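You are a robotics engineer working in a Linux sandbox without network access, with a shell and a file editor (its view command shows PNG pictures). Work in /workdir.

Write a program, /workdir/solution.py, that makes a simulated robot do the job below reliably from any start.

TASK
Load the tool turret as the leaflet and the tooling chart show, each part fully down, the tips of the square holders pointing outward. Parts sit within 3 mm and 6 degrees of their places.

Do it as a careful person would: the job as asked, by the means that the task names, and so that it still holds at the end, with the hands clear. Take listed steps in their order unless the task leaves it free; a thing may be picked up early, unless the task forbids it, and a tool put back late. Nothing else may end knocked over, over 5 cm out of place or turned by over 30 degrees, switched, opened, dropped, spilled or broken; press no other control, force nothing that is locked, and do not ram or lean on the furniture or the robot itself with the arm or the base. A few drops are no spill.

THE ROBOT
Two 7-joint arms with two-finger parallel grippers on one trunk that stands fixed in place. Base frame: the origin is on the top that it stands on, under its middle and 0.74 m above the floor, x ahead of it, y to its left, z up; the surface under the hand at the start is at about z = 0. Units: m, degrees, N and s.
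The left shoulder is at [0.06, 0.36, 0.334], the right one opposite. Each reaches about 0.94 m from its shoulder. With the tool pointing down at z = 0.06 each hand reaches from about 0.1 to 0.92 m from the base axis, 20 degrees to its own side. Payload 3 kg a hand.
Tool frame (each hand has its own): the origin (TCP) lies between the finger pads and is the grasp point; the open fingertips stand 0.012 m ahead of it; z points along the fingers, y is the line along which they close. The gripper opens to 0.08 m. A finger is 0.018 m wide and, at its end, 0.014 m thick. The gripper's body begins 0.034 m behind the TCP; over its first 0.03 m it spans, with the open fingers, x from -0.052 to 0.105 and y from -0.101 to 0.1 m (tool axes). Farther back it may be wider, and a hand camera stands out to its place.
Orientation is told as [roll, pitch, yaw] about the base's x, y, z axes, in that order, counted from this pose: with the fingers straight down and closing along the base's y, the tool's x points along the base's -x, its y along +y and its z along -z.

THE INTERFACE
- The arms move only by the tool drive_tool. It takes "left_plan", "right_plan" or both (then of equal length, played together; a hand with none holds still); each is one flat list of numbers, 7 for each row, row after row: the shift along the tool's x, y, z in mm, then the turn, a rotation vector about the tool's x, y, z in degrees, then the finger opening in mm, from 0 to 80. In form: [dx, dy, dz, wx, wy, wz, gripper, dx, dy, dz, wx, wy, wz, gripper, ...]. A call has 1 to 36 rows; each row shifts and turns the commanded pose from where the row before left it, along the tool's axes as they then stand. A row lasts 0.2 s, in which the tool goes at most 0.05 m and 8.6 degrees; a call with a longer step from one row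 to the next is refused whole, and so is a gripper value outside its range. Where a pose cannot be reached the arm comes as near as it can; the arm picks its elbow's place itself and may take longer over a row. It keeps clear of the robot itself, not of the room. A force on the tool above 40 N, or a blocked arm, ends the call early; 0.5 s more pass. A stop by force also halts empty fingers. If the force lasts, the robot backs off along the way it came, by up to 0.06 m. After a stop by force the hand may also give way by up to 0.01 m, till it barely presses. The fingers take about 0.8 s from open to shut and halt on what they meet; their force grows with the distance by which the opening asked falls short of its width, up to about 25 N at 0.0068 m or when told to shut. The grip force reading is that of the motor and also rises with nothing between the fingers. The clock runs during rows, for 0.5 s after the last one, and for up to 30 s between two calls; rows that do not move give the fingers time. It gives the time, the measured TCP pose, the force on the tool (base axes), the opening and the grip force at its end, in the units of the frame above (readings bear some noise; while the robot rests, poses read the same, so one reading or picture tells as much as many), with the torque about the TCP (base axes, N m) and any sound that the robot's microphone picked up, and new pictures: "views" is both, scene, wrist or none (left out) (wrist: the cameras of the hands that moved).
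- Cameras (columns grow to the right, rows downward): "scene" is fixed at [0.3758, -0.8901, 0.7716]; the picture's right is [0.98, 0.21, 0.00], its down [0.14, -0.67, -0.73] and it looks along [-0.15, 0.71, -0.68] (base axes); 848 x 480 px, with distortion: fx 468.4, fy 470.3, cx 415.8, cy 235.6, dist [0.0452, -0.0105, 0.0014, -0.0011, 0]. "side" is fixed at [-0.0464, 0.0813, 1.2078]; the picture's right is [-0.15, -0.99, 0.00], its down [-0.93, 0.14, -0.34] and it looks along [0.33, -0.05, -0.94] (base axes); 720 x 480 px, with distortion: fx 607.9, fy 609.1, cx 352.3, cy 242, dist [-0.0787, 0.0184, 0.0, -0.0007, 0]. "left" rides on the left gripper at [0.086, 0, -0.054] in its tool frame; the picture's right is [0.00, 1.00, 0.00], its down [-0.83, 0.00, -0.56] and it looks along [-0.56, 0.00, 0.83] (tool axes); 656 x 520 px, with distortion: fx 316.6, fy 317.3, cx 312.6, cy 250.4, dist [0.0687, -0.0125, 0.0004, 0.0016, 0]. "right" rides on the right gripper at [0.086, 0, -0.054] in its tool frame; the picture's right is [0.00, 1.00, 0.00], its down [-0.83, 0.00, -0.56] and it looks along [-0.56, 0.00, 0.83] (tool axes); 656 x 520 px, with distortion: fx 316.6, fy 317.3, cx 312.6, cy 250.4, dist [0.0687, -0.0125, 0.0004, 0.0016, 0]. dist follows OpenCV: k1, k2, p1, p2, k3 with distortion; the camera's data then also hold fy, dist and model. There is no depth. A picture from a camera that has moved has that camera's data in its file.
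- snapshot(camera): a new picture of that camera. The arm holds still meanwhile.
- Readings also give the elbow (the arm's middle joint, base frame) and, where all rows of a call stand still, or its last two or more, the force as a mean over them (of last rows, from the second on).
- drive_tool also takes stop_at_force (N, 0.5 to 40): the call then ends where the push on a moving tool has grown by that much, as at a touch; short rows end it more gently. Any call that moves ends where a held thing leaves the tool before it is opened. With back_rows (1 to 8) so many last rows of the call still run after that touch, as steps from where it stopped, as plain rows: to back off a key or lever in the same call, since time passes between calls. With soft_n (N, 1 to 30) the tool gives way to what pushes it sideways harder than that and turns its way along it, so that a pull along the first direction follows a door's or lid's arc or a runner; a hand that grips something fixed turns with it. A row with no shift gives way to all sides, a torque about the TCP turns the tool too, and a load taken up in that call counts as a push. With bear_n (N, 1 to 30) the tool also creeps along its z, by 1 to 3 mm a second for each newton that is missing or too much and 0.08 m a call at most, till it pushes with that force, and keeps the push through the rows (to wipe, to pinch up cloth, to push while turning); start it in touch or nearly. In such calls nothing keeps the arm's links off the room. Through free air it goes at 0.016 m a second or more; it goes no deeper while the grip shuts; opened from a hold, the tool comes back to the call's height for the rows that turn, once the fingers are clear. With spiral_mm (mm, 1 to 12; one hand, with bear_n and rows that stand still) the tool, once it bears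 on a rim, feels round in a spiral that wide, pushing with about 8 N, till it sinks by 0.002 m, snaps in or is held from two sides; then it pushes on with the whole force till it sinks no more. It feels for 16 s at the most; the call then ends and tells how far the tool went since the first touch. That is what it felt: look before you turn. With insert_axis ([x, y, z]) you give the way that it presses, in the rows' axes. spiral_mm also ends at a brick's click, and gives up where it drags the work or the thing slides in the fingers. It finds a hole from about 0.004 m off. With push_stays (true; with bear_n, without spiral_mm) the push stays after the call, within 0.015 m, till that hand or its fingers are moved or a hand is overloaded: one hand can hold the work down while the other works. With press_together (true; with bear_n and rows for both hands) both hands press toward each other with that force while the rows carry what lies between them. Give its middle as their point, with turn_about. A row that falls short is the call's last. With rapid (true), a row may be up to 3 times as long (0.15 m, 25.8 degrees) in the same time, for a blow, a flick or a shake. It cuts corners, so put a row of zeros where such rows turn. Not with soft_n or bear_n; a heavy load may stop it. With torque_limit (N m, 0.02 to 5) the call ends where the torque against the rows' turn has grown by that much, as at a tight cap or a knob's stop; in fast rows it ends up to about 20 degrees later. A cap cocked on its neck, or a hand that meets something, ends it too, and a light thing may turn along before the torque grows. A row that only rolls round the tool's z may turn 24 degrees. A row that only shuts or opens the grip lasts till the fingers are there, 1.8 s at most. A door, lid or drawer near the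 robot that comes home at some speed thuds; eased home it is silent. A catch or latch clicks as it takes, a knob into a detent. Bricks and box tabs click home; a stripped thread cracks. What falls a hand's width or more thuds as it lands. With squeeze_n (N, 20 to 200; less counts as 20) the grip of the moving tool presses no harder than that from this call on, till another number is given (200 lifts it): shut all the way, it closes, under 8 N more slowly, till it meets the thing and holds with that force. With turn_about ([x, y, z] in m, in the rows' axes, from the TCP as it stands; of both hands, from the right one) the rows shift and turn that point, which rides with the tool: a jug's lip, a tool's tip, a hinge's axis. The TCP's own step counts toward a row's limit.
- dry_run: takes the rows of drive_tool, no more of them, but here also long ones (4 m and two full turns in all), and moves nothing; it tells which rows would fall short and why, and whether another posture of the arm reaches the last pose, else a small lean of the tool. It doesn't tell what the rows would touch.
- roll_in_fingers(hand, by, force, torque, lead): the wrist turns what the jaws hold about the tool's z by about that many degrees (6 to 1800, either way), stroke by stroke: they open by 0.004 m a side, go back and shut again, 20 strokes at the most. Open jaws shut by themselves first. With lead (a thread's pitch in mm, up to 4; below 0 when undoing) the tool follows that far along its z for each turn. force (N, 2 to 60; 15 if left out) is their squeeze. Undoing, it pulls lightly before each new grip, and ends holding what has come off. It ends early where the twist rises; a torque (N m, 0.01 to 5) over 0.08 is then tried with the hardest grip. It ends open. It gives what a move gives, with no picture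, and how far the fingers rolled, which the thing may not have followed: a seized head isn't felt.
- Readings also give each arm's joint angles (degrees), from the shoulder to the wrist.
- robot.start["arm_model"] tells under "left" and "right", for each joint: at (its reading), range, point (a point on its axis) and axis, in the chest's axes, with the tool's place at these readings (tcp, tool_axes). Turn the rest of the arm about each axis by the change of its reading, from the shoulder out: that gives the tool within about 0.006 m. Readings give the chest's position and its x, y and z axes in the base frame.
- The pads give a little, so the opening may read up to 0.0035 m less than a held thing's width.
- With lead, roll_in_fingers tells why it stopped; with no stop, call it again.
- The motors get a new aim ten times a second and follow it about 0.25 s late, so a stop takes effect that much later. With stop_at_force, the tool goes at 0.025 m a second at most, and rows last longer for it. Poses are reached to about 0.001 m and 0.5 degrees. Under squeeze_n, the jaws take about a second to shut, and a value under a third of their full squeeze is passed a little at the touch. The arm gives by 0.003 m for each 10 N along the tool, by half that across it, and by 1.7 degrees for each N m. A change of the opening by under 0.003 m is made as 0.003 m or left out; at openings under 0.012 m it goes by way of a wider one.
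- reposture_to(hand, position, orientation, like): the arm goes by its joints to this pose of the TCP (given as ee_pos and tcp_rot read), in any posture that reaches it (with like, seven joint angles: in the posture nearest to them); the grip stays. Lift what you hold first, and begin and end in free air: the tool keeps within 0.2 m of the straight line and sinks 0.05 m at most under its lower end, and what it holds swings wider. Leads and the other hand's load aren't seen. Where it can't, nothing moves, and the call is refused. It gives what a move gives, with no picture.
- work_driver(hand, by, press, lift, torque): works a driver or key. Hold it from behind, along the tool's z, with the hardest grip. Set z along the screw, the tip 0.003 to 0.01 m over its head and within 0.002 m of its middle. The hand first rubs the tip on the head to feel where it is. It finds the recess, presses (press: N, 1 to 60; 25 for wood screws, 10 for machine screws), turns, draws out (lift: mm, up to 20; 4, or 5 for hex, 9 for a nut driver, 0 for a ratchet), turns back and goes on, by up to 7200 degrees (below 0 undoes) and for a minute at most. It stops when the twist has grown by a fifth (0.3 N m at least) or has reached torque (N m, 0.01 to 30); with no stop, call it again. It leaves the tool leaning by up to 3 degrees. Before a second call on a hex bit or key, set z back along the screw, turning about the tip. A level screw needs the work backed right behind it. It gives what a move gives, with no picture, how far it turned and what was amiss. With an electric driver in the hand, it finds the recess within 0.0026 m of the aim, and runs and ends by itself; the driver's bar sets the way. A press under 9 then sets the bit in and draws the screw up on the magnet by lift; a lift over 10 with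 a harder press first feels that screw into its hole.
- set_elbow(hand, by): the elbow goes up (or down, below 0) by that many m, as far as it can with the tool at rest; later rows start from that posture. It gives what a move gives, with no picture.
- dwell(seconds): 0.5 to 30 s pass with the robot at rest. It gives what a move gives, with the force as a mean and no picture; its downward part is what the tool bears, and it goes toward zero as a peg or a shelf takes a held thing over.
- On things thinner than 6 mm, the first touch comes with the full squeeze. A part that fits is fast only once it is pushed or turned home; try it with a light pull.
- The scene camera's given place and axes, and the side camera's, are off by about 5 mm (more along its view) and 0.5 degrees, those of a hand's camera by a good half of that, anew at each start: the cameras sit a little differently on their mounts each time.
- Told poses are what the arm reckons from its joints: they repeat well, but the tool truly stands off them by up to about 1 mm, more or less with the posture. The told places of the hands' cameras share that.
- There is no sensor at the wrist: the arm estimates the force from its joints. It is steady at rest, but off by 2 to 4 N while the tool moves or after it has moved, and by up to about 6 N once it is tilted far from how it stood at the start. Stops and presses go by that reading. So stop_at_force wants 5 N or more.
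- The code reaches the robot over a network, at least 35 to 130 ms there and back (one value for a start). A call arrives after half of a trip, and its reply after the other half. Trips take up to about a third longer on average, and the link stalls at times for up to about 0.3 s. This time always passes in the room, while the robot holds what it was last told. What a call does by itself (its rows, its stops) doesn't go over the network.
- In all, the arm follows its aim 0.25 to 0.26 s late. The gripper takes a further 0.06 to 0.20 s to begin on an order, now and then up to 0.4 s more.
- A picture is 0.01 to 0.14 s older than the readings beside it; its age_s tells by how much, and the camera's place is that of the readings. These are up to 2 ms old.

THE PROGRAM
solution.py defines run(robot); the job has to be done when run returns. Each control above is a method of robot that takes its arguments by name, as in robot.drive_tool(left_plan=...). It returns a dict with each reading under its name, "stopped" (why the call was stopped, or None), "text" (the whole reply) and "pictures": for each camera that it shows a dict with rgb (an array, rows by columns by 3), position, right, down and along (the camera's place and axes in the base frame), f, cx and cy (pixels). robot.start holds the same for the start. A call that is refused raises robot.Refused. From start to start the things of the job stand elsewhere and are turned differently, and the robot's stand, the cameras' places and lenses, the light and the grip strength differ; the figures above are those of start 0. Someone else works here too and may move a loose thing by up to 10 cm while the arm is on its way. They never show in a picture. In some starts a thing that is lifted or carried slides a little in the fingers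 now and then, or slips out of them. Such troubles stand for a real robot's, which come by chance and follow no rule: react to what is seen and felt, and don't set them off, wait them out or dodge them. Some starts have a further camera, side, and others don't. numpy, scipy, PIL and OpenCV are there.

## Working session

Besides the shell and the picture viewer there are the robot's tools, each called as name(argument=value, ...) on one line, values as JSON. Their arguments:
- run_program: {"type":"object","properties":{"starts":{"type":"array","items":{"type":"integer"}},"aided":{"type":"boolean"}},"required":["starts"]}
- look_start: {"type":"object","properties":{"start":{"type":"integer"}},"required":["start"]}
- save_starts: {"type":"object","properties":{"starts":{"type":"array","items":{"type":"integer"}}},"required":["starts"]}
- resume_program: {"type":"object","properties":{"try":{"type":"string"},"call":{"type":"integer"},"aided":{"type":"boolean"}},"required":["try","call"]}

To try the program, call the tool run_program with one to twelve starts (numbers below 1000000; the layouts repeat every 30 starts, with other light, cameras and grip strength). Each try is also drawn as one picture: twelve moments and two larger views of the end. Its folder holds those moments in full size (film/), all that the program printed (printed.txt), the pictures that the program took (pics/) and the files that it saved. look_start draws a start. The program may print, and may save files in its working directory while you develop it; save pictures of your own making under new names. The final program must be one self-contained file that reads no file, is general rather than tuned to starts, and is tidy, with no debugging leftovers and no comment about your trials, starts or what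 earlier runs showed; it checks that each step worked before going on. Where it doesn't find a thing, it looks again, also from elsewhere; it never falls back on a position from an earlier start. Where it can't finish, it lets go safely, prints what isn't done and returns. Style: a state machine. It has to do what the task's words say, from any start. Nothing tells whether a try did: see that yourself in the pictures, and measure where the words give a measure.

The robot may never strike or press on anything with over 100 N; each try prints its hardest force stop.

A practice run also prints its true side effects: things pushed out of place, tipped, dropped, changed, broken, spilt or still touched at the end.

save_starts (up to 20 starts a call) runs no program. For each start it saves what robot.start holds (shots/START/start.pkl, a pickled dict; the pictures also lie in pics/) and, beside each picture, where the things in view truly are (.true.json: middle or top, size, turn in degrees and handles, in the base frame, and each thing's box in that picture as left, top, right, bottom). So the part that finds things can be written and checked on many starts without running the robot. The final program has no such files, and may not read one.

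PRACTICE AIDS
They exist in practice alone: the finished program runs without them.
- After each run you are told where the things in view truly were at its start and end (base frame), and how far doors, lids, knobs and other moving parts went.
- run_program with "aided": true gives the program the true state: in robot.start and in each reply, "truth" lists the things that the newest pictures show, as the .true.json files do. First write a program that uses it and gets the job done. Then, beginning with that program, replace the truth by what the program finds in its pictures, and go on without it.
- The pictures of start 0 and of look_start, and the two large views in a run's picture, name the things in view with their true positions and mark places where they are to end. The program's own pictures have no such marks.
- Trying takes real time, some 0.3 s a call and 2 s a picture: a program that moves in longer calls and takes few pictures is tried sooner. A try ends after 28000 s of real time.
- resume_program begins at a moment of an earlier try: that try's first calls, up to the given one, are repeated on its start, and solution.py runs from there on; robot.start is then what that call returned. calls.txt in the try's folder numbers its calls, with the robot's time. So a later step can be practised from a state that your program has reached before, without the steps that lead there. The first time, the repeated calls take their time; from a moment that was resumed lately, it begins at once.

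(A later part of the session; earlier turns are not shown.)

View /workdir/runs/033_start244/film.png

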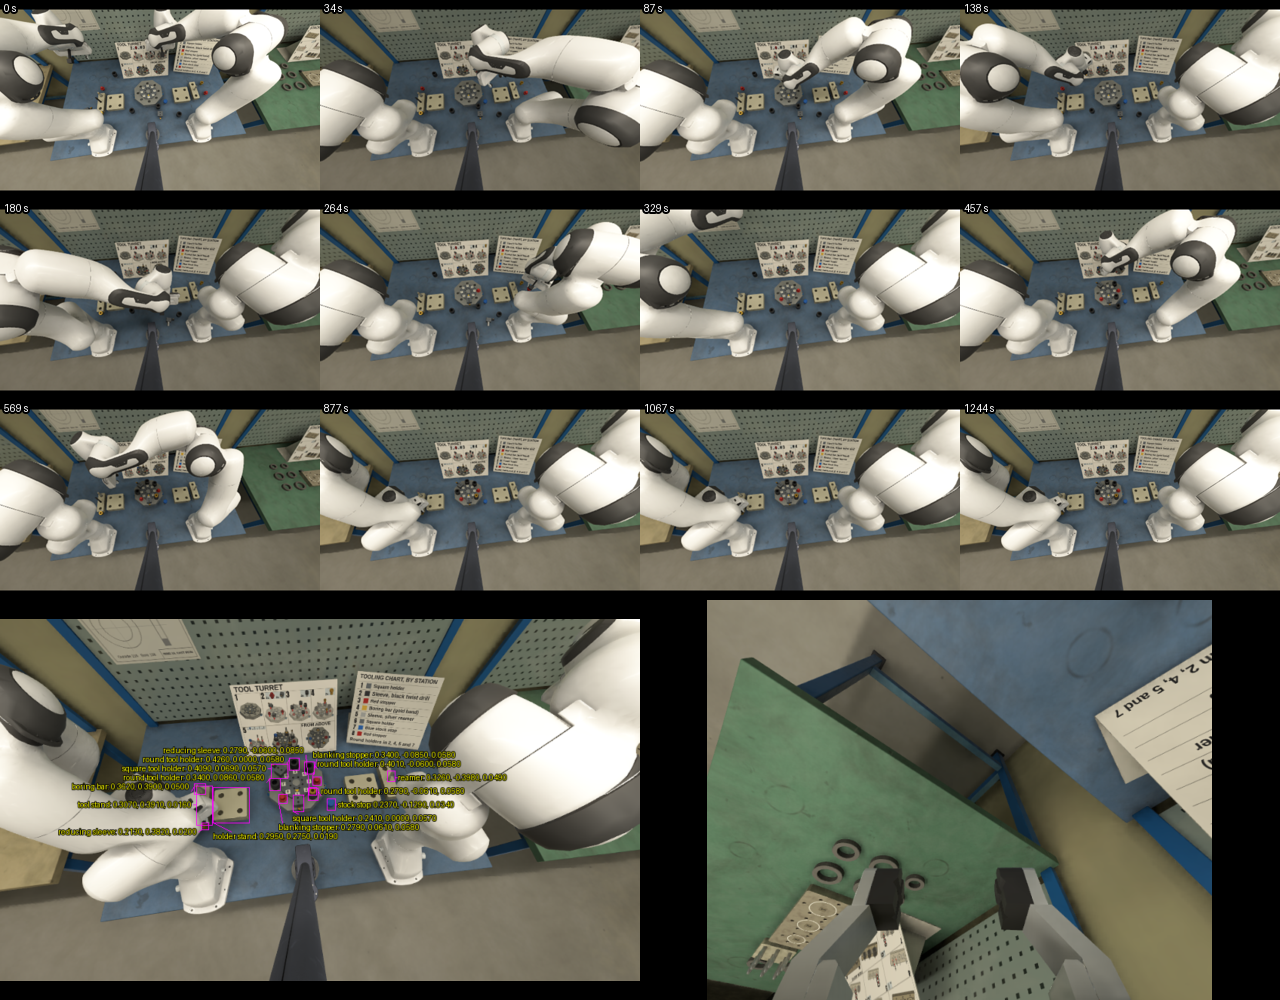

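```bash
cd /workdir; ls; ls runs | tail -25; wc -l src/*.py; cat src/p6_motion.py
```

```text
dev
pics
runs
shots
solution.py
src
start0
view
031_start225
031_start226
031_start227
031_start228
031_start229
032_start230
032_start231
032_start232
032_start233
032_start234
032_start235
032_start236
032_start237
032_start238
032_start239
033_start240
033_start241
033_start242
033_start243
033_start244
033_start245
033_start246
033_start247
033_start248
033_start249
    19 src/p0_head.py
   160 src/p1_geometry.py
   218 src/p2_things.py
   151 src/p3_arm.py
   302 src/p4_vision.py
   446 src/p5_scene.py
   192 src/p6_motion.py
   339 src/p7_planning.py
    53 src/p8_looking.py
   336 src/p9_machine.py
  2216 total


# ------------------------------------------------------------------------------------ motion

HOME = rad([-12, -33, -2, 146, -1, 67, -13])
PARK = rad([-65, -30, 0, 135, 0, 75, -13])
UNFOLDED = rad([-15, 0, 110])                             # joints 2 to 4 where the wrist has room to turn over
JOINT_WEIGHTS = np.array([1, 1, 0.8, 0.8, 0.4, 0.4, 0.25])
TRAVEL_GAP, LINK_GAP = 0.018, 0.012


class Trouble(Exception):
    """A step did not go as planned."""


class NoWay(Trouble):
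    """An arm cannot get to a posture; nothing was touched."""


class Rig:
    """The robot, and the moves that keep it clear of the scene."""

    def __init__(self, robot):
        self.robot = robot
        self.arms = [Arm(name, robot.start) for name in ("left", "right")]
        self.scene = Scene(self.arms)

    def other(self, arm):
        return self.arms[arm is self.arms[0]]

    def command(self, control, **arguments):
        """Runs a control and tells why it was stopped, if it was."""
        reply = getattr(self.robot, control)(**arguments)
        for arm in self.arms:
            arm.read(reply)
        return reply["stopped"]

    def drive(self, arm, goal, step=0.03, **options):
        """Takes the tool straight to the goal, and tells why it was stopped, if it was."""
        offset = inverse(arm.pose) @ goal
        count = int(max(norm(offset[:3, 3]) / step, norm(rotvec(offset[:3, :3])) / rad(6))) + 1
        way = np.concatenate([arm.pose[None], between(arm.pose, goal, count)])
        steps = inverse(way[:-1]) @ way[1:]
        rows = np.c_[steps[:, :3, 3] * 1000, np.degrees(rotvec(steps[:, :3, :3])), np.full(count, arm.asked * 1000)]
        for first in range(0, count, 36):
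            stopped = self.command("drive_tool", **{f"{arm.name}_plan": rows[first:first + 36].ravel().tolist()},
                                   **options)
            if stopped:
                return stopped
        return None

    def feel(self, arm, goal, step, force):
        """A straight move that ends at a touch. The force reading drifts, so a stop has to repeat."""
        for attempt in range(4):
            before = arm.pose
            stopped = self.drive(arm, goal, step, stop_at_force=force)
            if not stopped or norm(arm.pose[:3, 3] - goal[:3, 3]) < 0.004 or "left the tool" in stopped:
                break
            if attempt and norm(arm.pose[:3, 3] - before[:3, 3]) < 0.002:
                break
        return stopped

    def glide(self, arm, goal, step=0.03, force=None):
        """A straight move that has to arrive."""
        stopped = self.feel(arm, goal, step, force) if force else self.drive(arm, goal, step)
        if norm(arm.pose[:3, 3] - goal[:3, 3]) > 0.003:
            if stopped:
                raise Trouble(f"the {arm.name} hand was stopped on its way")
            arm.barred.append(arm.joints)
            raise NoWay(f"the {arm.name} hand does not reach")

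    def rise(self, arm, height):
        """Lifts the tool by that much, or as far as the arm follows freely."""
        poses = between(arm.pose, shifted(arm.pose, height * Z), 8)
        way = arm.follow(arm.joints, poses)
        room = self.link_room(arm, way, self.scene.things, self.other(arm).joints)
        free = np.cumprod((arm.slack(way).min(1) > rad(1)) & (room > min(room[0], 0) - 0.004)).sum()
        if free and height > 0.002:
            self.drive(arm, poses[free - 1], 0.015)

    def set_fingers(self, arm, opening):
        arm.asked = min(opening, WIDEST)
        self.command("drive_tool", **{f"{arm.name}_plan": [0.0] * 6 + [arm.asked * 1000]})

    def link_room(self, arm, joints, things, other_joints):
        """By how much the links in each posture are farther from everything than they must be."""
        balls, others = arm.balls(joints), self.other(arm).balls(other_joints)
        apart = (norm(balls[:, 6:, None] - others) - BALL_RADII[6:, None] - BALL_RADII).min((1, 2))
        clear = clearance(things, balls[:, MOVING_LINKS], BALL_RADII[MOVING_LINKS], 0.08)
        return np.min([clear - LINK_GAP, apart - 0.02, arm.own_gap(balls) + 0.002], 0)

    def room(self, arm, joints):
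        """The same for the whole arm, with its fingers and its load, when it travels."""
        things = self.scene.things
        points = [BODY_POINTS, finger_points(round(arm.opening, 3))]
        if arm.load:
            points.append(apply(arm.load.pose, arm.load.kind.surface))
        clear = clearance(things, apply(arm.tool(joints), np.vstack(points)[::2]), enough=TRAVEL_GAP + 0.01)
        return np.minimum(clear - TRAVEL_GAP, self.link_room(arm, joints, things, self.other(arm).joints))

    def route(self, arm, goal, shunned):
        """Postures that lead to the goal on free straight joint moves: a lazily checked road map."""
        nodes = np.array([arm.joints, goal])
        least = np.minimum(self.room(arm, nodes) - 0.006, 0)
        verdicts = {}

        def free(i, j):
            if (i, j) not in verdicts:
                share = np.linspace(0, 1, int(norm((nodes[i] - nodes[j]) * JOINT_WEIGHTS) / 0.035) + 3)
                limit = sum(least[k] * np.clip(1 - abs(share - at) * len(share) / 6, 0, 1)
                            for k, at in ((i, 0), (j, 1)) if k < 2)
                way = nodes[i] + share[:, None] * (nodes[j] - nodes[i])
                verdicts[i, j] = (not any(norm(way - joints).min() < 0.1 for joints in shunned)
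                                  and all((self.room(arm, way[k::3]) >= (limit + 0 * share)[k::3]).all()
                                          for k in range(3)))
            return verdicts[i, j]

        raised = [arm.follow(joints, between(pose, shifted(pose, 0.18 * Z), 6))[[0, 1, 3, 5]]
                  for joints, pose in zip(nodes, arm.tool(nodes))]
        unfolded = [np.r_[share * joints[0], UNFOLDED, joints[4:]] for share in (0, 0.6, 1) for joints in nodes]
        fresh = np.vstack(raised + unfolded + [HOME, PARK])
        for spread in (0.2, 0.3, 0.4, 0.5, 0.6, 0.7):
            fresh = fresh[(arm.slack(fresh).min(1) > rad(3)) & (abs(fresh[:, 1]) > rad(3))
                          & (self.room(arm, fresh) > 0)]
            nodes = np.vstack([nodes, fresh])
            costs = norm((nodes[:, None] - nodes) * JOINT_WEIGHTS) + 0.3
            for _ in range(60):
                for (i, j), verdict in verdicts.items():
                    costs[i, j] = costs[j, i] = costs[i, j] * verdict
                before = dijkstra(costs, indices=1, return_predecessors=True)[1]
                path = [0]
                while before[path[-1]] >= 0:
                    path.append(before[path[-1]])
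                if path[-1] != 1:
                    break
                if all(free(*sorted(pair)) for pair in zip(path, path[1:])):
                    return nodes[path[1:]]
            mix = self.scene.chance.dirichlet([0.3] * 5, 24) @ np.array([nodes[0], goal, HOME, *unfolded[:2]])
            fresh = mix + self.scene.chance.normal(0, spread, mix.shape)
        arm.barred.append(goal)
        raise NoWay(f"no free way for the {arm.name} arm")

    def legs(self, arm, start, end):
        """Splits a joint move into legs on which the tool goes nearly straight.

        The robot tilts a load the shortest way, whatever the joints would do; so that way has to be theirs, too.
        """
        tools = arm.tool(np.linspace(start, end, 9))
        straight = np.linspace(tools[0], tools[-1], 9)
        bulge = norm((tools - straight)[:, :3, 3]).max()
        sag = straight[:, 2, 3].min() - tools[:, 2, 3].min()
        sway = angle_between(tools[4, 2, :3], straight[4, 2, :3]) if arm.load else 0
        if bulge < 0.09 and sag < 0.025 and sway < rad(2.5) and abs(end - start).max() < rad(110):
            return [end]
        return self.legs(arm, start, (start + end) / 2) + self.legs(arm, (start + end) / 2, end)

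    def travel(self, arm, goal):
        """Takes the arm to a posture through free air."""
        shunned = []
        for _ in range(7):
            path = [arm.joints, *self.route(arm, goal, shunned)]
            for joints in [leg for pair in zip(path, path[1:]) for leg in self.legs(arm, *pair)]:
                if not self.hop(arm, joints):
                    shunned.append((arm.joints + joints) / 2)
                    break
                if abs(arm.joints - joints).max() > rad(12):
                    break
            errors = norm(arm.balls(arm.joints) - arm.balls(goal))
            if errors[MOVING_LINKS].max() < 0.06 and errors[-len(HAND_BALLS):].max() < 0.01:
                return
        arm.barred.append(goal)
        raise NoWay(f"the {arm.name} arm does not get to its posture")

    def hop(self, arm, joints):
        """One leg of a travel, by the joints or else straight; tells whether the robot took it."""
        pose = arm.tool(joints)
        angles = Rotation.from_matrix(pose[:3, :3] @ DOWN).as_euler("xyz", True)
        try:
            stopped = self.command("reposture_to", hand=arm.name, position=pose[:3, 3].tolist(),
                                   orientation=angles.tolist(), like=np.degrees(joints).tolist())
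        except self.robot.Refused:
            way = arm.follow(arm.joints, between(arm.pose, pose, 24))
            if arm.slack(way).min() < rad(1) or self.room(arm, way).min() < -0.006:
                return False
            stopped = self.drive(arm, pose)
        if stopped:
            raise Trouble(f"the {arm.name} arm was stopped ({stopped})")
        return True

    def park(self, arm):
        if abs(arm.joints - PARK).max() > rad(20):
            self.travel(arm, PARK)
```

```bash
cd /workdir; cat src/p9_machine.py
```

```text
# ------------------------------------------------------------------------- the state machine

State = enum.Enum("State", "SURVEY CHOOSE APPROACH NUDGE GRIP LIFT CARRY ALIGN LOWER RELEASE "
                           "RECOVER REVIEW INSPECT LET_GO DONE")
IN_HAND, BELOW = 0.13, 0.22                               # how far a part is from the camera
MOST_TROUBLES, MOST_CARRIES, MOST_SEARCHES, MOST_ATTEMPTS = 30, 70, 3, 4


class Loader:
    """Each state is the method of that name; it checks its own result and returns the next state."""

    def __init__(self, robot):
        self.rig = Rig(robot)
        self.scene = self.rig.scene
        self.planner = Planner(self.rig)
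        self.eyes = Eyes(self.planner)
        self.arm = self.rig.arms[0]
        self.plan = None                                  # the carry in hand
        self.target = None                                # the tool pose that the hand is making for
        self.doubt = None                                 # the place to look at after a trouble
        self.doubted = []                                 # places where a thing was missed, and looked for since
        self.retaken = Counter()                          # by kind, how often a load was hard to make out
        self.troubles = self.carries = self.searches = self.attempts = self.new_aims = 0
        self.inspected = False

    def run(self):
        state = State.SURVEY
        while state is not State.DONE:
            try:
                trace("state", state.name)
                state = getattr(self, state.name.lower())()
            except (Trouble, self.rig.robot.Refused, ValueError, LookupError, cv2.error) as trouble:
                print(f"{state.name.lower()}: {trouble}")
                trace("trouble", type(trouble).__name__, str(trouble), __import__("traceback").format_exc())
                self.troubles += 1
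                if state in (State.GRIP, State.NUDGE):
                    self.planner.failed.append(self.target)
                state = (State.DONE if state is State.LET_GO else
                         State.RECOVER if self.troubles < MOST_TROUBLES else State.LET_GO)
        placed = self.scene.placed()
        undone = [f"{kind.name} in station {station}" for kind, station in JOBS if (kind, station) not in placed]
        print("Not done: " + ", ".join(undone) if undone else "The turret is loaded.")

    def survey(self):
        """Finds all things, and how the cameras sit on the hands."""
        self.scene.things[:] = self.scene.all(MAST, FOOT) + [UNSEEN]
        for arm in self.rig.arms:
            self.rig.rise(arm, 0.34 - arm.pose[2, 3])
        views = self.eyes.everywhere(scatter=min(self.troubles, 1))
        self.scene.things.remove(UNSEEN)
        self.scene.balance(views)
        self.scene.find_bench(views)
        self.scene.search_furniture(views)
        if any(self.scene.missing()[kind] for kind in (TURRET, *BOARDS)):
            self.scene.bench = None
            raise Trouble("the turret or a board is not to be seen")
        self.scene.calibrate(views)
        self.scene.prop_boards(views)
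        self.scene.search_parts(views)
        hub = self.scene.all(TURRET)[0].middle
        for arm in self.rig.arms[::-1]:
            views += self.eyes.around(hub, 0.22, arm)
        self.scene.calibrate(views)
        for part in self.scene.all(*PARTS):
            self.scene.confirm(part, views)
        self.doubt = hub
        return State.REVIEW if self.scene.missing() else State.CHOOSE

    def choose(self):
        """Plans the next carry for the first step of the leaflet that is not done."""
        placed = self.scene.placed()
        steps = [[job for job in step if job not in placed] for step in STEPS]
        if not any(steps):
            return State.LET_GO if self.inspected else State.INSPECT
        jobs = next(filter(None, steps))
        self.plan = self.planner.next_carry(jobs, placed)
        trace("plan", self.plan)
        if self.plan and self.carries < MOST_CARRIES:
            self.arm, self.inspected = self.plan.arm, False
            return State.APPROACH
        self.searches += 1
        self.doubt = None
        for arm in self.rig.arms:
            arm.barred.clear()
        for part in self.scene.all(*dict(jobs)):
            if self.searches == 2 and part not in placed.values():
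                self.scene.forget(part)
        return State.REVIEW if self.searches <= MOST_SEARCHES and not self.plan else State.LET_GO

    def sight(self, view):
        """Checks the part before the hand and its neighbours; tells by how far the aim had to change."""
        part, before = self.plan.part, self.plan.part.pose
        missed = [part] if view.shows(part, self.scene.things) and not self.scene.confirm(part, [view]) else []
        for thing in missed + self.scene.gone(view):
            if all(norm(thing.middle - place) > 0.006 for place in self.doubted):
                self.doubted.append(thing.middle)
                self.doubt = thing.middle
                raise Trouble(f"a {thing.kind.name} is not where it was")
        aim, self.target = self.target, part.pose @ inverse(before) @ self.target
        return norm(self.target[:3, 3] - aim[:3, 3]) + 0.01 * norm(rotvec(self.target[:3, :3] @ aim[:3, :3].T))

    def approach(self):
        """Brings the open hand over the part, and looks whether it is still there."""
        arm, part = self.arm, self.plan.part
        self.target, self.doubt = self.plan.pick.tool, part.middle
        self.rig.park(self.rig.other(arm))
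        width = self.plan.width
        self.rig.set_fingers(arm, opening_for(self.target, width, self.scene.without(part)) if width else 2 * PLAY)
        try:
            self.rig.travel(arm, self.plan.pick.hover)
        except NoWay:
            return State.CHOOSE
        self.carries += 1
        if self.sight(self.eyes.snap(arm, BELOW)) > 0.004 * (1 + self.new_aims):
            self.new_aims += 1
            return State.CHOOSE
        return State.GRIP if width else State.NUDGE

    def nudge(self):
        """Comes down behind a part that is hemmed in and pushes it gently toward the open; then seeks it anew."""
        arm, part, push = self.arm, self.plan.part, self.plan.goal
        self.rig.glide(arm, shifted(self.target, RISE * Z))
        self.rig.glide(arm, self.target, 0.005, force=7)
        self.rig.feel(arm, shifted(self.target, push), 0.004, 7)
        self.scene.forget(part)
        self.doubt = part.middle + (arm.pose - self.target)[:3, 3]
        self.rig.rise(arm, RISE)
        return State.REVIEW

    def grip(self):
        """Comes down round the part, shuts the fingers and checks their opening."""
        arm, part = self.arm, self.plan.part
        self.rig.glide(arm, shifted(self.target, RISE * Z))
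        self.rig.glide(arm, self.target, 0.005, force=7)
        view = self.eyes.snap(arm, IN_HAND)
        correction = self.sight(view)
        inverted = self.scene.upside_down(part, view)
        if inverted:
            part.pose = part.pose @ STOPPER.end_for_end
        if inverted or correction > 0.012:
            self.rig.rise(arm, RISE)
            return State.CHOOSE
        if correction > 0.001:
            self.rig.glide(arm, self.target, 0.003, force=7)
        opening = arm.asked
        self.rig.set_fingers(arm, 0)
        trace("grip", part, self.plan.width, arm.opening)
        if not -0.0035 < arm.opening - self.plan.width < 0.002:
            self.rig.set_fingers(arm, opening)
            self.scene.forget(part)
            raise Trouble(f"the fingers did not close on the {part.kind.name}")
        self.scene.things.remove(part)
        arm.load = Thing(part.kind, inverse(self.target) @ part.pose)
        self.attempts = self.new_aims = 0
        return State.LIFT

    @property
    def wary(self):
        """Whether the load has to be set down in the open and taken anew."""
        return self.attempts > MOST_ATTEMPTS

    def measure(self, view):
        """Sees how the load lies in the fingers, and tells whether that is much as before and plain to see."""
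        load, axis = self.arm.load, self.arm.load.axis
        edges = self.scene.measure(load, view).edges
        swung = angle_between(load.axis, axis) > rad(15)
        unsure = (edges < 0.6 or view.end_on(Thing(load.kind, view.tool @ load.pose)) if swung
                  else edges < 0.36 and self.retaken[load.kind] < 2)
        if unsure and not self.wary:
            self.retaken[load.kind] += not swung
            self.attempts = MOST_ATTEMPTS + 1
        return not swung and not self.wary

    def lift(self):
        """Lifts the part clear and looks how it lies in the fingers."""
        arm, part = self.arm, self.plan.part
        self.rig.rise(arm, RISE)
        self.check_hold()
        view = self.eyes.snap(arm, IN_HAND)
        self.measure(view)
        if self.scene.upside_down(Thing(part.kind, view.tool @ arm.load.pose), view):
            part.pose, arm.load.pose = part.pose @ STOPPER.end_for_end, arm.load.pose @ STOPPER.end_for_end
        return State.CARRY

    def carry(self):
        """Takes the load over its goal; failing that, or after mishaps, over a place where it can be set aside."""
        arm, plan = self.arm, self.plan
        self.attempts += 1
        ways = ways_to_let_go(plan.part.kind) + [DOWN @ arm.load.pose[:3, :3]]
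        for goal in itertools.chain([plan.goal], self.planner.rests(plan.part, ways), [plan.part.pose]):
            if self.wary and self.scene.socketed(np.reshape(goal, (-1, 4, 4))[0]):
                continue
            for _ in range(3):
                stance = self.planner.set_down(arm, goal)
                if not stance:
                    break
                with contextlib.suppress(NoWay):
                    self.rig.travel(arm, stance.hover)
                    self.plan = plan._replace(goal=stance.tool @ arm.load.pose,
                                              job=plan.job if goal is plan.goal else None)
                    return State.ALIGN
        raise Trouble(f"there is no place for the {plan.part.kind.name}")

    def aim(self):
        """Sees where the load is in the fingers and where its seat is; tells whether the stance still suits."""
        arm, goal = self.arm, self.plan.goal
        self.check_hold()
        before, view = goal @ inverse(arm.load.pose), self.eyes.snap(arm, IN_HAND)
        error = np.zeros(3)
        if self.plan.job:
            error = self.scene.register(view, Thing(arm.load.kind, view.tool @ arm.load.pose))
        self.measure(view)
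        self.target = shifted(goal @ inverse(arm.load.pose), error)
        if self.wary and self.scene.socketed(goal):
            return False
        change = norm(apply(self.target, BODY_POINTS) - apply(before, BODY_POINTS)).max()
        return change < 0.008 or self.attempts > 2 * MOST_ATTEMPTS

    def align(self):
        """Brings the load in line with its goal, and down to just above a socket."""
        arm = self.arm
        if not self.aim():
            return State.CARRY
        self.rig.glide(arm, shifted(self.target, RISE * Z))
        if self.scene.socketed(self.plan.goal):
            heights = np.arange(0, RISE, 0.002)
            gaps = clearance(self.scene.things,
                             apply(shifted(self.plan.goal, heights[:, None] * Z), arm.load.kind.shank.vertices))
            near = heights[min(np.argmax(gaps > 0.008) or len(heights), len(heights) - 1)]
            self.rig.glide(arm, shifted(self.target, near * Z), 0.005, force=8)
            if not self.aim():
                self.rig.rise(arm, RISE - near)
                return State.CARRY
            self.rig.glide(arm, shifted(self.target, near * Z), 0.003)
        return State.LOWER

    def lower(self):
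        """Sets the load down till it bears; at a socket, feels for the hole if it stops on the rim."""
        arm = self.arm
        if self.press() > 0.003 and self.scene.socketed(self.plan.goal):
            down = (-arm.pose[2, :3]).tolist()
            self.rig.command("drive_tool", **{f"{arm.name}_plan": [0.0] * 14}, bear_n=8, spiral_mm=4, insert_axis=down)
            if (short := self.press()) > 0.003:
                raise Trouble(f"the {arm.load.kind.name} stops {short * 1000:.0f} mm short")
            if not self.measure(self.eyes.snap(arm, IN_HAND)):
                raise Trouble(f"the {arm.load.kind.name} may have swung in the fingers")
        return State.RELEASE

    def press(self):
        """Goes straight down until the load bears; tells how far it is from being fully down."""
        arm = self.arm
        depth = arm.pose[2, 3] - self.target[2, 3] + (0.012 if self.wary else 0.002)
        self.check_hold()
        self.rig.feel(arm, shifted(arm.pose, -depth * Z), 0.0025, 10 if self.plan.job else 7)
        trace("lower", None, arm.pose[2, 3] - self.target[2, 3], np.zeros(3))
        self.check_hold()
        return arm.pose[2, 3] - self.target[2, 3]

    def release(self):
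        """Lets go, rises, and looks whether the part stays as it was set."""
        arm, part = self.arm, self.plan.part
        self.rig.set_fingers(arm, opening_for(arm.pose, round(arm.opening, 3), self.scene.things))
        arm.load, part.pose = None, self.plan.goal
        self.doubt = part.middle
        self.scene.things.append(part)
        self.planner.shifts[part] += not self.plan.job
        self.rig.rise(arm, RISE)
        view = self.eyes.snap(arm, BELOW)
        if self.plan.job:
            self.scene.register(view, part)
            self.searches = 0
        verdict = view.shows(part, self.scene.things) and self.scene.confirm(part, [view])
        return State.CHOOSE if verdict and verdict.edges > (0.4 if self.plan.job else 0.5) else State.REVIEW

    def holds(self):
        return self.arm.load is not None and self.arm.opening > 0.008

    def check_hold(self):
        if not self.holds():
            raise Trouble(f"the {self.arm.load.kind.name} slipped out")

    def recover(self):
        """Gets the hand clear after a trouble; a part that is still held is carried on."""
        arm = self.arm
        if self.scene.bench is None:
            return State.SURVEY
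        if self.holds():
            self.rig.rise(arm, 0.14 - (arm.pose @ arm.load.pose)[2, 3])
            self.attempts += 1
            self.measure(self.eyes.snap(arm, IN_HAND))
            return State.CARRY
        if arm.load:
            arm.load, self.doubt = None, arm.pose[:3, 3] * (1, 1, 0)
        self.rig.rise(arm, 0.22 - arm.pose[2, 3])
        return State.REVIEW

    def review(self):
        """Looks again where there is doubt; for what stays missing, over the whole bench and at likely places."""
        views, visited = [], []
        self.scene.hints.clear()
        if self.doubt is not None:
            views = self.eyes.around(self.doubt, 0.28)
            self.scene.review(views)
        if self.scene.missing() or not views:
            self.scene.review(views + self.eyes.everywhere(scatter=1))
        while len(visited) < 3 and (place := self.scene.best_hint(visited)) is not None:
            visited.append(place)
            self.scene.review(self.eyes.around(place, 0.24), lenient=True)
        trace("review", self.scene)
        return State.CHOOSE

    def inspect(self):
        """Looks at the loaded turret from all sides."""
        hub = self.scene.all(TURRET)[0].middle + 0.05 * Z
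        self.scene.review([view for arm in self.rig.arms for view in self.eyes.around(hub, 0.28, arm)])
        self.inspected = True
        return State.CHOOSE

    def let_go(self):
        """Sets down what is still held, and takes both hands away."""
        arm = self.arm
        if self.holds():
            self.rig.feel(arm, shifted(arm.pose, -arm.pose[2, 3] * Z), 0.005, 7)
            self.rig.set_fingers(arm, arm.opening + 2 * PLAY)
        arm.load = None
        for arm in (arm, self.rig.other(arm)):
            self.rig.rise(arm, 0.22 - arm.pose[2, 3])
            with contextlib.suppress(NoWay):
                self.rig.park(arm)
        return State.DONE


def run(robot):
    Loader(robot).run()
```

```bash
cd /workdir; cat src/p7_planning.py
```

```text
# ---------------------------------------------------------------------------------- planning

Grip = namedtuple("Grip", "cost pose width")              # pose: the tool in the part's frame
Stance = namedtuple("Stance", "cost tool hover")          # hover: the joints with the tool risen
Plan = namedtuple("Plan", "cost arm part width pick goal job", defaults=[None])      # a nudge: width 0, goal a shift
EASY, HARD, NUDGE = 5.5, 11, 15                           # costs: taken at once; worth avoiding; that of a nudge
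RISE, STRIDE = 0.075, 0.025
PLAY = 0.003                                              # the least gap between an open finger and its part
SPINS = spun(np.arange(24) * np.pi / 12)


@functools.cache
def grips(kind):
    """The ways to hold a part of that kind: both pads meet it well, and nothing else of the hand does."""
    shape, found = Thing(kind), []
    for hold in kind.holds:
        offsets = sorted({sign * offset for offset in hold.offsets for sign in (1, -1)})
        pads = np.array([[(x, y, z) for x in (-0.006, 0, 0.006) for z in (-0.003, 0.003, 0.009)]
                         for y in (-hold.width / 2, hold.width / 2)])
        tilts = rad(np.arange(-180, 180, 15))
        for height, offset, way, tilt in itertools.product(hold.heights, offsets, hold.ways, tilts):
            past_axis = 0.009 * (abs(np.sin(tilt)) + abs(np.cos(tilt))) - abs(offset)
            if kind.symmetric and way is ENDWISE:
                if offset < 0 or abs(tilt - np.pi / 2) > 0.01:
                    continue
            elif offset * np.sin(tilt) < -1e-6 or (kind.symmetric and past_axis < 0.0035):
                continue
            for flip in range(1 if kind.symmetric else 2):
                pose = (frame(height * Z, way) @ frame(offset * X, turn(1, tilt) @ DOWN @ turn(2, flip * np.pi))
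                        @ frame(-PAD * Z))
                if (shape.distance(apply(pose, pads)).min(1).max() < 0.0021
                        and shape.distance(apply(pose, BODY_POINTS)).min() > 0.004
                        and shape.distance(apply(pose, finger_points(hold.width + 0.002))).min() > 0.0009):
                    sight = (pose @ CAMERA)[:3, 3] - pose[:3, 3]
                    hidden = kind.length * sum(abs(sight[2]) > share * norm(sight) for share in (0.85, 0.94))
                    cost = 0.25 * hold.heights.index(height) + 80 * abs(offset) + 2 * (way is ENDWISE) + 15 * hidden
                    found.append(Grip(cost, pose, hold.width))
    return found


def cheapest(options):
    return min(filter(None, options), key=lambda option: option.cost, default=None)


def lean_cost(tools):
    return 1.5 * np.arccos(np.clip(-tools[..., 2, 2], -1, 1)) ** 2


def holding(kind, poses, grip):
    """The tool poses with which the grip holds a part at any of these poses."""
    return (np.reshape(poses, (-1, 1, 4, 4)) @ (SPINS if kind.symmetric else SPINS[:1]) @ grip).reshape(-1, 4, 4)


def ranked(kind, *ends):
    """The grips worth trying for a part that has to be held at these poses, each after its least cost."""
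    bounds = [(grip.cost + sum(lean_cost(holding(kind, poses, grip.pose)).min() for poses in ends), grip)
              for grip in grips(kind)]
    return sorted((pair for pair in bounds if pair[0] < 7), key=lambda pair: pair[0])


def hand_costs(tools, width, things, leeway=0.0):
    """The cost of coming down to each tool pose with the fingers just open; inf where there is no room."""
    costs, tight = np.where(tools[:, 2, 2] < 0.05, lean_cost(tools), np.inf), np.zeros(len(tools), bool)
    for height, weight in ((0, 1), (0.02, 0), (RISE, 0.3)):
        for points, wanted, scale in ((finger_points(width + 2 * PLAY), 0.0012, 0.002), (BODY_POINTS, 0.006, 0.006)):
            free = np.isfinite(costs)
            gaps = clearance(things, apply(shifted(tools[free], height * Z), points),
                             enough=wanted + 4 * scale) + leeway
            costs[free] += np.where(gaps > wanted / 4,
                                    2 * weight * np.exp(np.minimum((wanted - gaps) / scale, 1)), np.inf)
            tight[free] |= gaps < wanted
    return costs + 7 * tight


def opening_for(tool, width, things):
    """The opening that shares the room fairly between the part and its neighbours."""
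    for play in (0.008, 0.006, 0.0045):
        points = apply(shifted(tool, 0.004 * Z), finger_points(width + 2 * play))
        if clearance(things, points[None] + (0, 0, 0))[0] > 0.7 * play:
            return width + 2 * play
    return width + 2 * PLAY


def ways_to_let_go(kind):
    """The ways to rest, from upright on, and a slant from which a part that stood on its head tips onto its side."""
    return sorted(kind.rests + [turn(1, rad(30)) @ kind.rests[1]], key=lambda axes: -axes[2, 2])


def pushers(part, way):
    """Tool poses with the fingers together, low behind a part that is to be pushed that way; and their costs."""
    pitches, yaws = np.reshape(np.meshgrid(rad([0, 20, -20, 42, -42]), np.arange(12) * np.pi / 6), (2, -1))
    tools = frame(axes=tool_axes(pitches, yaws + np.arctan2(way[1], way[0])))
    tools = shifted(tools, -0.006 * tools[:, :3, 2])
    heights = apply(part.pose, part.kind.vertices)[:, 2]
    tips = heights.min() + np.clip(np.ptp(heights) / 2 - 0.005, 0.003, 0.012)
    tools[:, 2, 3] += tips - apply(tools, finger_points(2 * PLAY))[..., 2].min(1)
    starts, costs = [], []
    for aside in np.array([0, 0.25, -0.25, 0.6, -0.6]) * part.kind.size:
        line = part.middle + aside * np.cross(Z, way) - np.arange(0.09, 0, -0.002)[:, None] * way
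        gaps = part.distance(line)
        for gap in (0.014, 0.021) if gaps.min() < 0.006 else ():
            starts.append(line[np.argmax(gaps < gap)] * (1, 1, 0))
            costs.append(0.5 * np.sin(2 * yaws) ** 2 + 4 * abs(aside) / part.kind.size)
    return shifted(tools, np.array(starts)[:, None]).reshape(-1, 4, 4), np.ravel(costs)


class Planner:
    """Chooses arms, grips and postures for looking and for carrying."""

    def __init__(self, rig):
        self.rig, self.scene = rig, rig.scene
        self.assessed = set()                             # parts known to stay within easy reach
        self.known_picks = defaultdict(dict)              # by part and grip, while the scene stays as it is
        self.failed = []                                  # tool poses at which a grip went wrong
        self.shifts = Counter()                           # how often each part was set aside

    def stance(self, arm, tools, costs, near, things, rise=RISE):
        """The cheapest free posture for one of the tool poses from which the tool can rise; or None."""
        free = np.flatnonzero(np.isfinite(costs))
        postures = [arm.postures(tool, 110 if len(free) < 8 else 50) for tool in tools[free]]
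        which = np.repeat(free, [len(joints) for joints in postures])
        joints = np.vstack(postures + [np.zeros((0, 7))])

        def strain(joints):
            return (np.exp(-abs(arm.slack(joints)) / 0.12).sum(-1) + 0.12 * norm((joints - HOME) * JOINT_WEIGHTS)
                    + 0.07 * joints[..., 2] ** 2 + 0.05 * joints[..., 4] ** 2
                    + 0.1 * norm((joints - near) * JOINT_WEIGHTS))

        order = np.argsort(costs[which] + 2 * strain(joints))
        for first in range(0, min(len(order), 600), 100):
            batch = order[first:first + 100]
            room = self.rig.link_room(arm, joints[batch], things, PARK)
            batch, room = batch[room > 0], room[room > 0]
            if not len(batch):
                continue
            way = arm.follow(joints[batch], [shifted(tools[which[batch]], z * Z) for z in np.linspace(0, rise, 4)])
            room = np.minimum(room, self.rig.link_room(arm, way[:, -1], things, PARK))
            swing = norm(np.diff(way, axis=1)).max(1)
            good = (room > 0) & (arm.slack(way).min((1, 2)) > rad(3)) & (swing < 0.22)
            for barred in arm.barred:
                good &= norm(way[:, -1] - barred) > 0.8
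            totals = (costs[which[batch]] + strain(way[:, 0]) + strain(way[:, -1]) + np.exp(-abs(room) / 0.012)
                      + 10 * np.maximum(swing - 0.1, 0))
            if good.any():
                best = np.where(good, totals, np.inf).argmin()
                return Stance(totals[best], tools[which[batch[best]]], way[best, -1])
        return None

    def viewpoint(self, arm, tools):
        """A stance for the first of the tool poses, or one that costs clearly less; or None."""
        tools = np.reshape(tools, (-1, 4, 4))
        free = clearance(self.scene.things, apply(tools, HAND_BALLS), HAND_RADII) > 0.015
        costs = np.where(free, 0.02 * np.arange(len(tools)), np.inf)
        return self.stance(arm, tools, costs, arm.joints, self.scene.things, 0)

    def picks(self, part, grip, things):
        """The stances, by arm, in which the part can be taken with the grip."""
        tools = holding(part.kind, part.pose, grip.pose)
        costs = hand_costs(tools, grip.width, things)
        for tool in self.failed:
            costs += 4 * (norm(apply(tools, HAND_BALLS) - apply(tool, HAND_BALLS)).max(1) < 0.02)
        stances = {arm: self.stance(arm, tools, costs, arm.joints, things) for arm in self.rig.arms}
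        return {arm: stance for arm, stance in stances.items() if stance}

    def effort(self, part, things):
        """The cost of picking the part up among these things, unless it is plainly easy."""
        least = np.inf
        for bound, grip in ranked(part.kind, part.pose):
            if bound > least - 0.8 or least < 2:
                break
            least = min([least] + [grip.cost + stance.cost for stance in self.picks(part, grip, things).values()])
        return least

    def handy(self, part, things):
        """Whether a part that lies among these things is easy to stand up."""
        return any(stance.cost < 4.5 for _, grip in ranked(part.kind, part.pose, np.eye(4))[:4]
                   for stance in self.picks(part, grip, things).values())

    def carry(self, part, goals):
        """The cheapest plan to take the part to the first of the goals that is easy to get to; or None.

        Each goal is one or more poses that are equally good.
        """
        things, picks, best = self.scene.without(part), self.known_picks[part], None
        for goal in goals:
            for bound, grip in ranked(part.kind, part.pose, goal):
                if best and bound > best.cost - 1.2:
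                    break
                if id(grip) not in picks:
                    picks[id(grip)] = self.picks(part, grip, things)
                starts = {arm: start for arm, start in picks[id(grip)].items()
                          if not best or grip.cost + start.cost < best.cost - 1}
                if not starts:
                    continue
                tools = holding(part.kind, goal, grip.pose)
                costs = hand_costs(tools, grip.width, things)
                for arm, start in starts.items():
                    end = self.stance(arm, tools, costs, start.hover, things)
                    if end and (not best or grip.cost + start.cost + end.cost < best.cost):
                        best = Plan(grip.cost + start.cost + end.cost, arm, part, grip.width, start, goal)
            if best and best.cost - best.pick.cost < EASY:
                break
        return best

    def set_down(self, arm, goal):
        """The stance in which the arm's load is at the goal; or None."""
        tools = holding(arm.load.kind, goal, inverse(arm.load.pose))
        costs = hand_costs(tools, round(arm.opening, 3), self.scene.things, 0.0015)
        return self.stance(arm, tools, costs, arm.joints, self.scene.things)

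    def openness(self, part, places):
        """The room for the part at these places, and their merit, which also counts reach and the bench's edge."""
        inside = -self.scene.bench.kind.key.sideways(places)
        room = np.min([thing.distance(places) for thing in self.scene.without(part)] + [inside - 0.05], 0)
        reach = np.min([abs(norm(places[:, :2] - arm.shoulder[:2]) - 0.42) for arm in self.rig.arms], 0)
        chance = self.scene.chance.normal(0, 0.004, len(places))
        return room, np.minimum(room, 0.14) - 0.3 * (np.maximum(reach - 0.08, 0) + np.maximum(0.3 - inside, 0)) + chance

    def rests(self, part, ways):
        """Goals where a part can be set aside in the open, for each of the ways in which it may be turned."""
        kind, things = part.kind, self.scene.without(part)
        places = at_height(np.mgrid[0.16:0.56:0.02, -0.8:0.8:0.02].reshape(2, -1).T, 0.02)
        room, merit = self.openness(part, places)
        away = norm(places[:, :2] - part.middle[:2])
        merit = np.where((room < kind.size + 0.01) | (away < 0.05), -np.inf, merit - 0.04 * away)
        spots = []
        while len(spots) < 5 and np.isfinite(merit.max()):
            spots.append(places[merit.argmax(), :2])
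            merit[norm(places[:, :2] - spots[-1]) < 0.12] = -np.inf
        for axes in ways:
            standing = abs(axes[2, 2]) > 0.99
            yaws = np.arange(1 if standing and kind.symmetric else 8) * np.pi / 4
            goals = [kind.resting(spot, turn(2, yaws) @ axes) for spot in spots]
            if not standing:
                yield from filter(len, (poses[[self.handy(Thing(kind, pose), things) for pose in poses]]
                                        for poses in goals))
            if not standing or kind.length < 10 * kind.shank.radius:
                yield from goals
            if axes[2, 2] > 0.99:
                yield from (seat @ spun(yaws) for seat in self.scene.free_seats(kind, HOLDER_STAND, TOOL_STAND))

    def in_the_way(self, seat, loose):
        """The loose parts that keep a part from coming down onto its seat."""
        points = np.vstack([apply(shifted(seat.pose, z * Z), seat.kind.surface) for z in (0, 0.03, 0.06)])
        return [part for part in loose if part.distance(points).min() < 0.002]

    def rescue(self, part, seats, fixed):
        """A plan to set the part aside, if what goes into the turret before it would hem it in; or None."""
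        last = max(index for index, (kind, _) in enumerate(JOBS) if kind is part.kind)
        future = list(seats.values())[:max(last, len(STEPS[0]))]
        near = min(norm(other.middle - part.middle) for other in future) < 0.2
        later = self.effort(part, fixed + future) if near else 0
        if later < 4 or self.effort(part, fixed) >= later - 1.5:
            self.assessed.add(part)
        elif self.effort(part, self.scene.without(part)) < later - 1:
            return self.aside(part)
        return None

    def aside(self, part):
        """A plan to set the part aside, as upright as it fairly can be; or None."""
        plans, ways = [], [axes for axes in ways_to_let_go(part.kind) if axes[2, 2] > part.axis[2] - 0.1]
        if self.shifts[part] < 4 and not self.scene.carries(part):
            for _, goals in itertools.groupby(self.rests(part, ways), lambda goal: round(goal[0, 2, 2], 1)):
                plans += filter(None, [self.carry(part, goals)])
                if plans and plans[-1].cost < HARD + self.shifts[part]:
                    return plans[-1]
        return cheapest(plans)

    def outlook(self, part, way):
        """What it would cost to get at the part after a push, and whether there is room for it."""
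        things, pose = self.scene.without(part), shifted(part.pose, way)
        room, merit = self.openness(part, part.middle[None] + way)
        if room[0] < 0.005 or clearance(things, apply(pose, part.kind.surface)[None])[0] < -0.008:
            return np.inf
        handy = defaultdict(list)
        for grip in (grip for grip in grips(part.kind) if grip.cost < 0.9):
            handy[grip.width] += [tool for tool in holding(part.kind, pose, grip.pose) if tool[2, 2] < -0.95]
        ease = min([12] + [hand_costs(np.array(tools), width, things).min() for width, tools in handy.items() if tools])
        returns = sum(norm(part.middle + way - place) < 0.02 for place in self.scene.in_vain)
        return ease - 60 * merit[0] + 12 * norm(way) + 3 * returns

    def nudge(self, part):
        """A plan to push a part that is hard to grip toward the open; or None."""
        things, options = self.scene.without(part), []
        for way in at_height(circle(1, 16, self.scene.chance.random()), 0):
            outlooks = itertools.takewhile(np.isfinite,
                                           (self.outlook(part, steps * STRIDE * way) for steps in range(1, 7)))
            options += [(outlook, tuple(way), steps) for steps, outlook in enumerate(outlooks, 1)]

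        @functools.cache
        def hands(way, steps):
            tools, costs = hands(way, steps - 1) if steps else pushers(part, np.array(way))
            here = hand_costs(shifted(tools, steps * STRIDE * np.array(way)), 0, things + [part] * (not steps))
            costs = np.maximum(costs, here + (0 if steps else costs))
            return tools[np.isfinite(costs)], costs[np.isfinite(costs)]

        for _, way, steps in sorted(options):
            plans, push = [], steps * STRIDE * np.array(way)
            for arm in self.rig.arms:
                if start := self.stance(arm, *hands(way, steps), arm.joints, things):
                    path = arm.follow(start.hover, [start.tool, *between(start.tool, shifted(start.tool, push), 6)])
                    if arm.slack(path).min() > rad(2) and self.rig.link_room(arm, path, things, PARK).min() > 0:
                        plans.append(Plan(NUDGE + 0.1 * start.cost, arm, part, 0, start, push))
            if plans:
                return cheapest(plans)
        return None

    def next_carry(self, jobs, placed):
        """A plan that does one of the jobs, or else makes way for one; or None."""
        self.known_picks.clear()
        seats = loaded(self.scene.all(TURRET)[0], placed)
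        loose = [part for part in self.scene.all(*PARTS) if part not in placed.values()]
        loose.sort(key=lambda part: -round(part.axis[2], 1))
        for part in loose:
            if part not in self.assessed and (plan := self.rescue(part, seats, self.scene.without(*loose))):
                return plan
        plans, obstacles = [], []
        wanted = [part for part in loose if any(part.kind is kind for kind, _ in jobs)]
        for job, part in itertools.product(jobs, wanted):
            if part.kind is job[0]:
                blocking = self.in_the_way(seats[job], [other for other in loose if other is not part])
                obstacles += blocking
                if not blocking and not self.scene.carries(part) and (plan := self.carry(part, [seats[job].pose])):
                    plans.append(plan._replace(job=job))
                    if plan.cost < EASY:
                        return plans[-1]
        near = [other for part in wanted + [seats[job] for job in jobs] for other in loose
                if norm(other.middle - part.middle) < 0.12]
        for part in dict.fromkeys(obstacles + wanted + near):
            if any(plan.cost < HARD for plan in plans):
                break
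            if not (plans and self.shifts[part] and part.axis[2] > 0.99):
                plans += filter(None, [self.aside(part)])
        for part in obstacles + wanted:
            if not any(plan.cost < NUDGE + 2 for plan in plans) and not self.scene.carries(part):
                plans += filter(None, [self.nudge(part)])
        return cheapest(plans)
```

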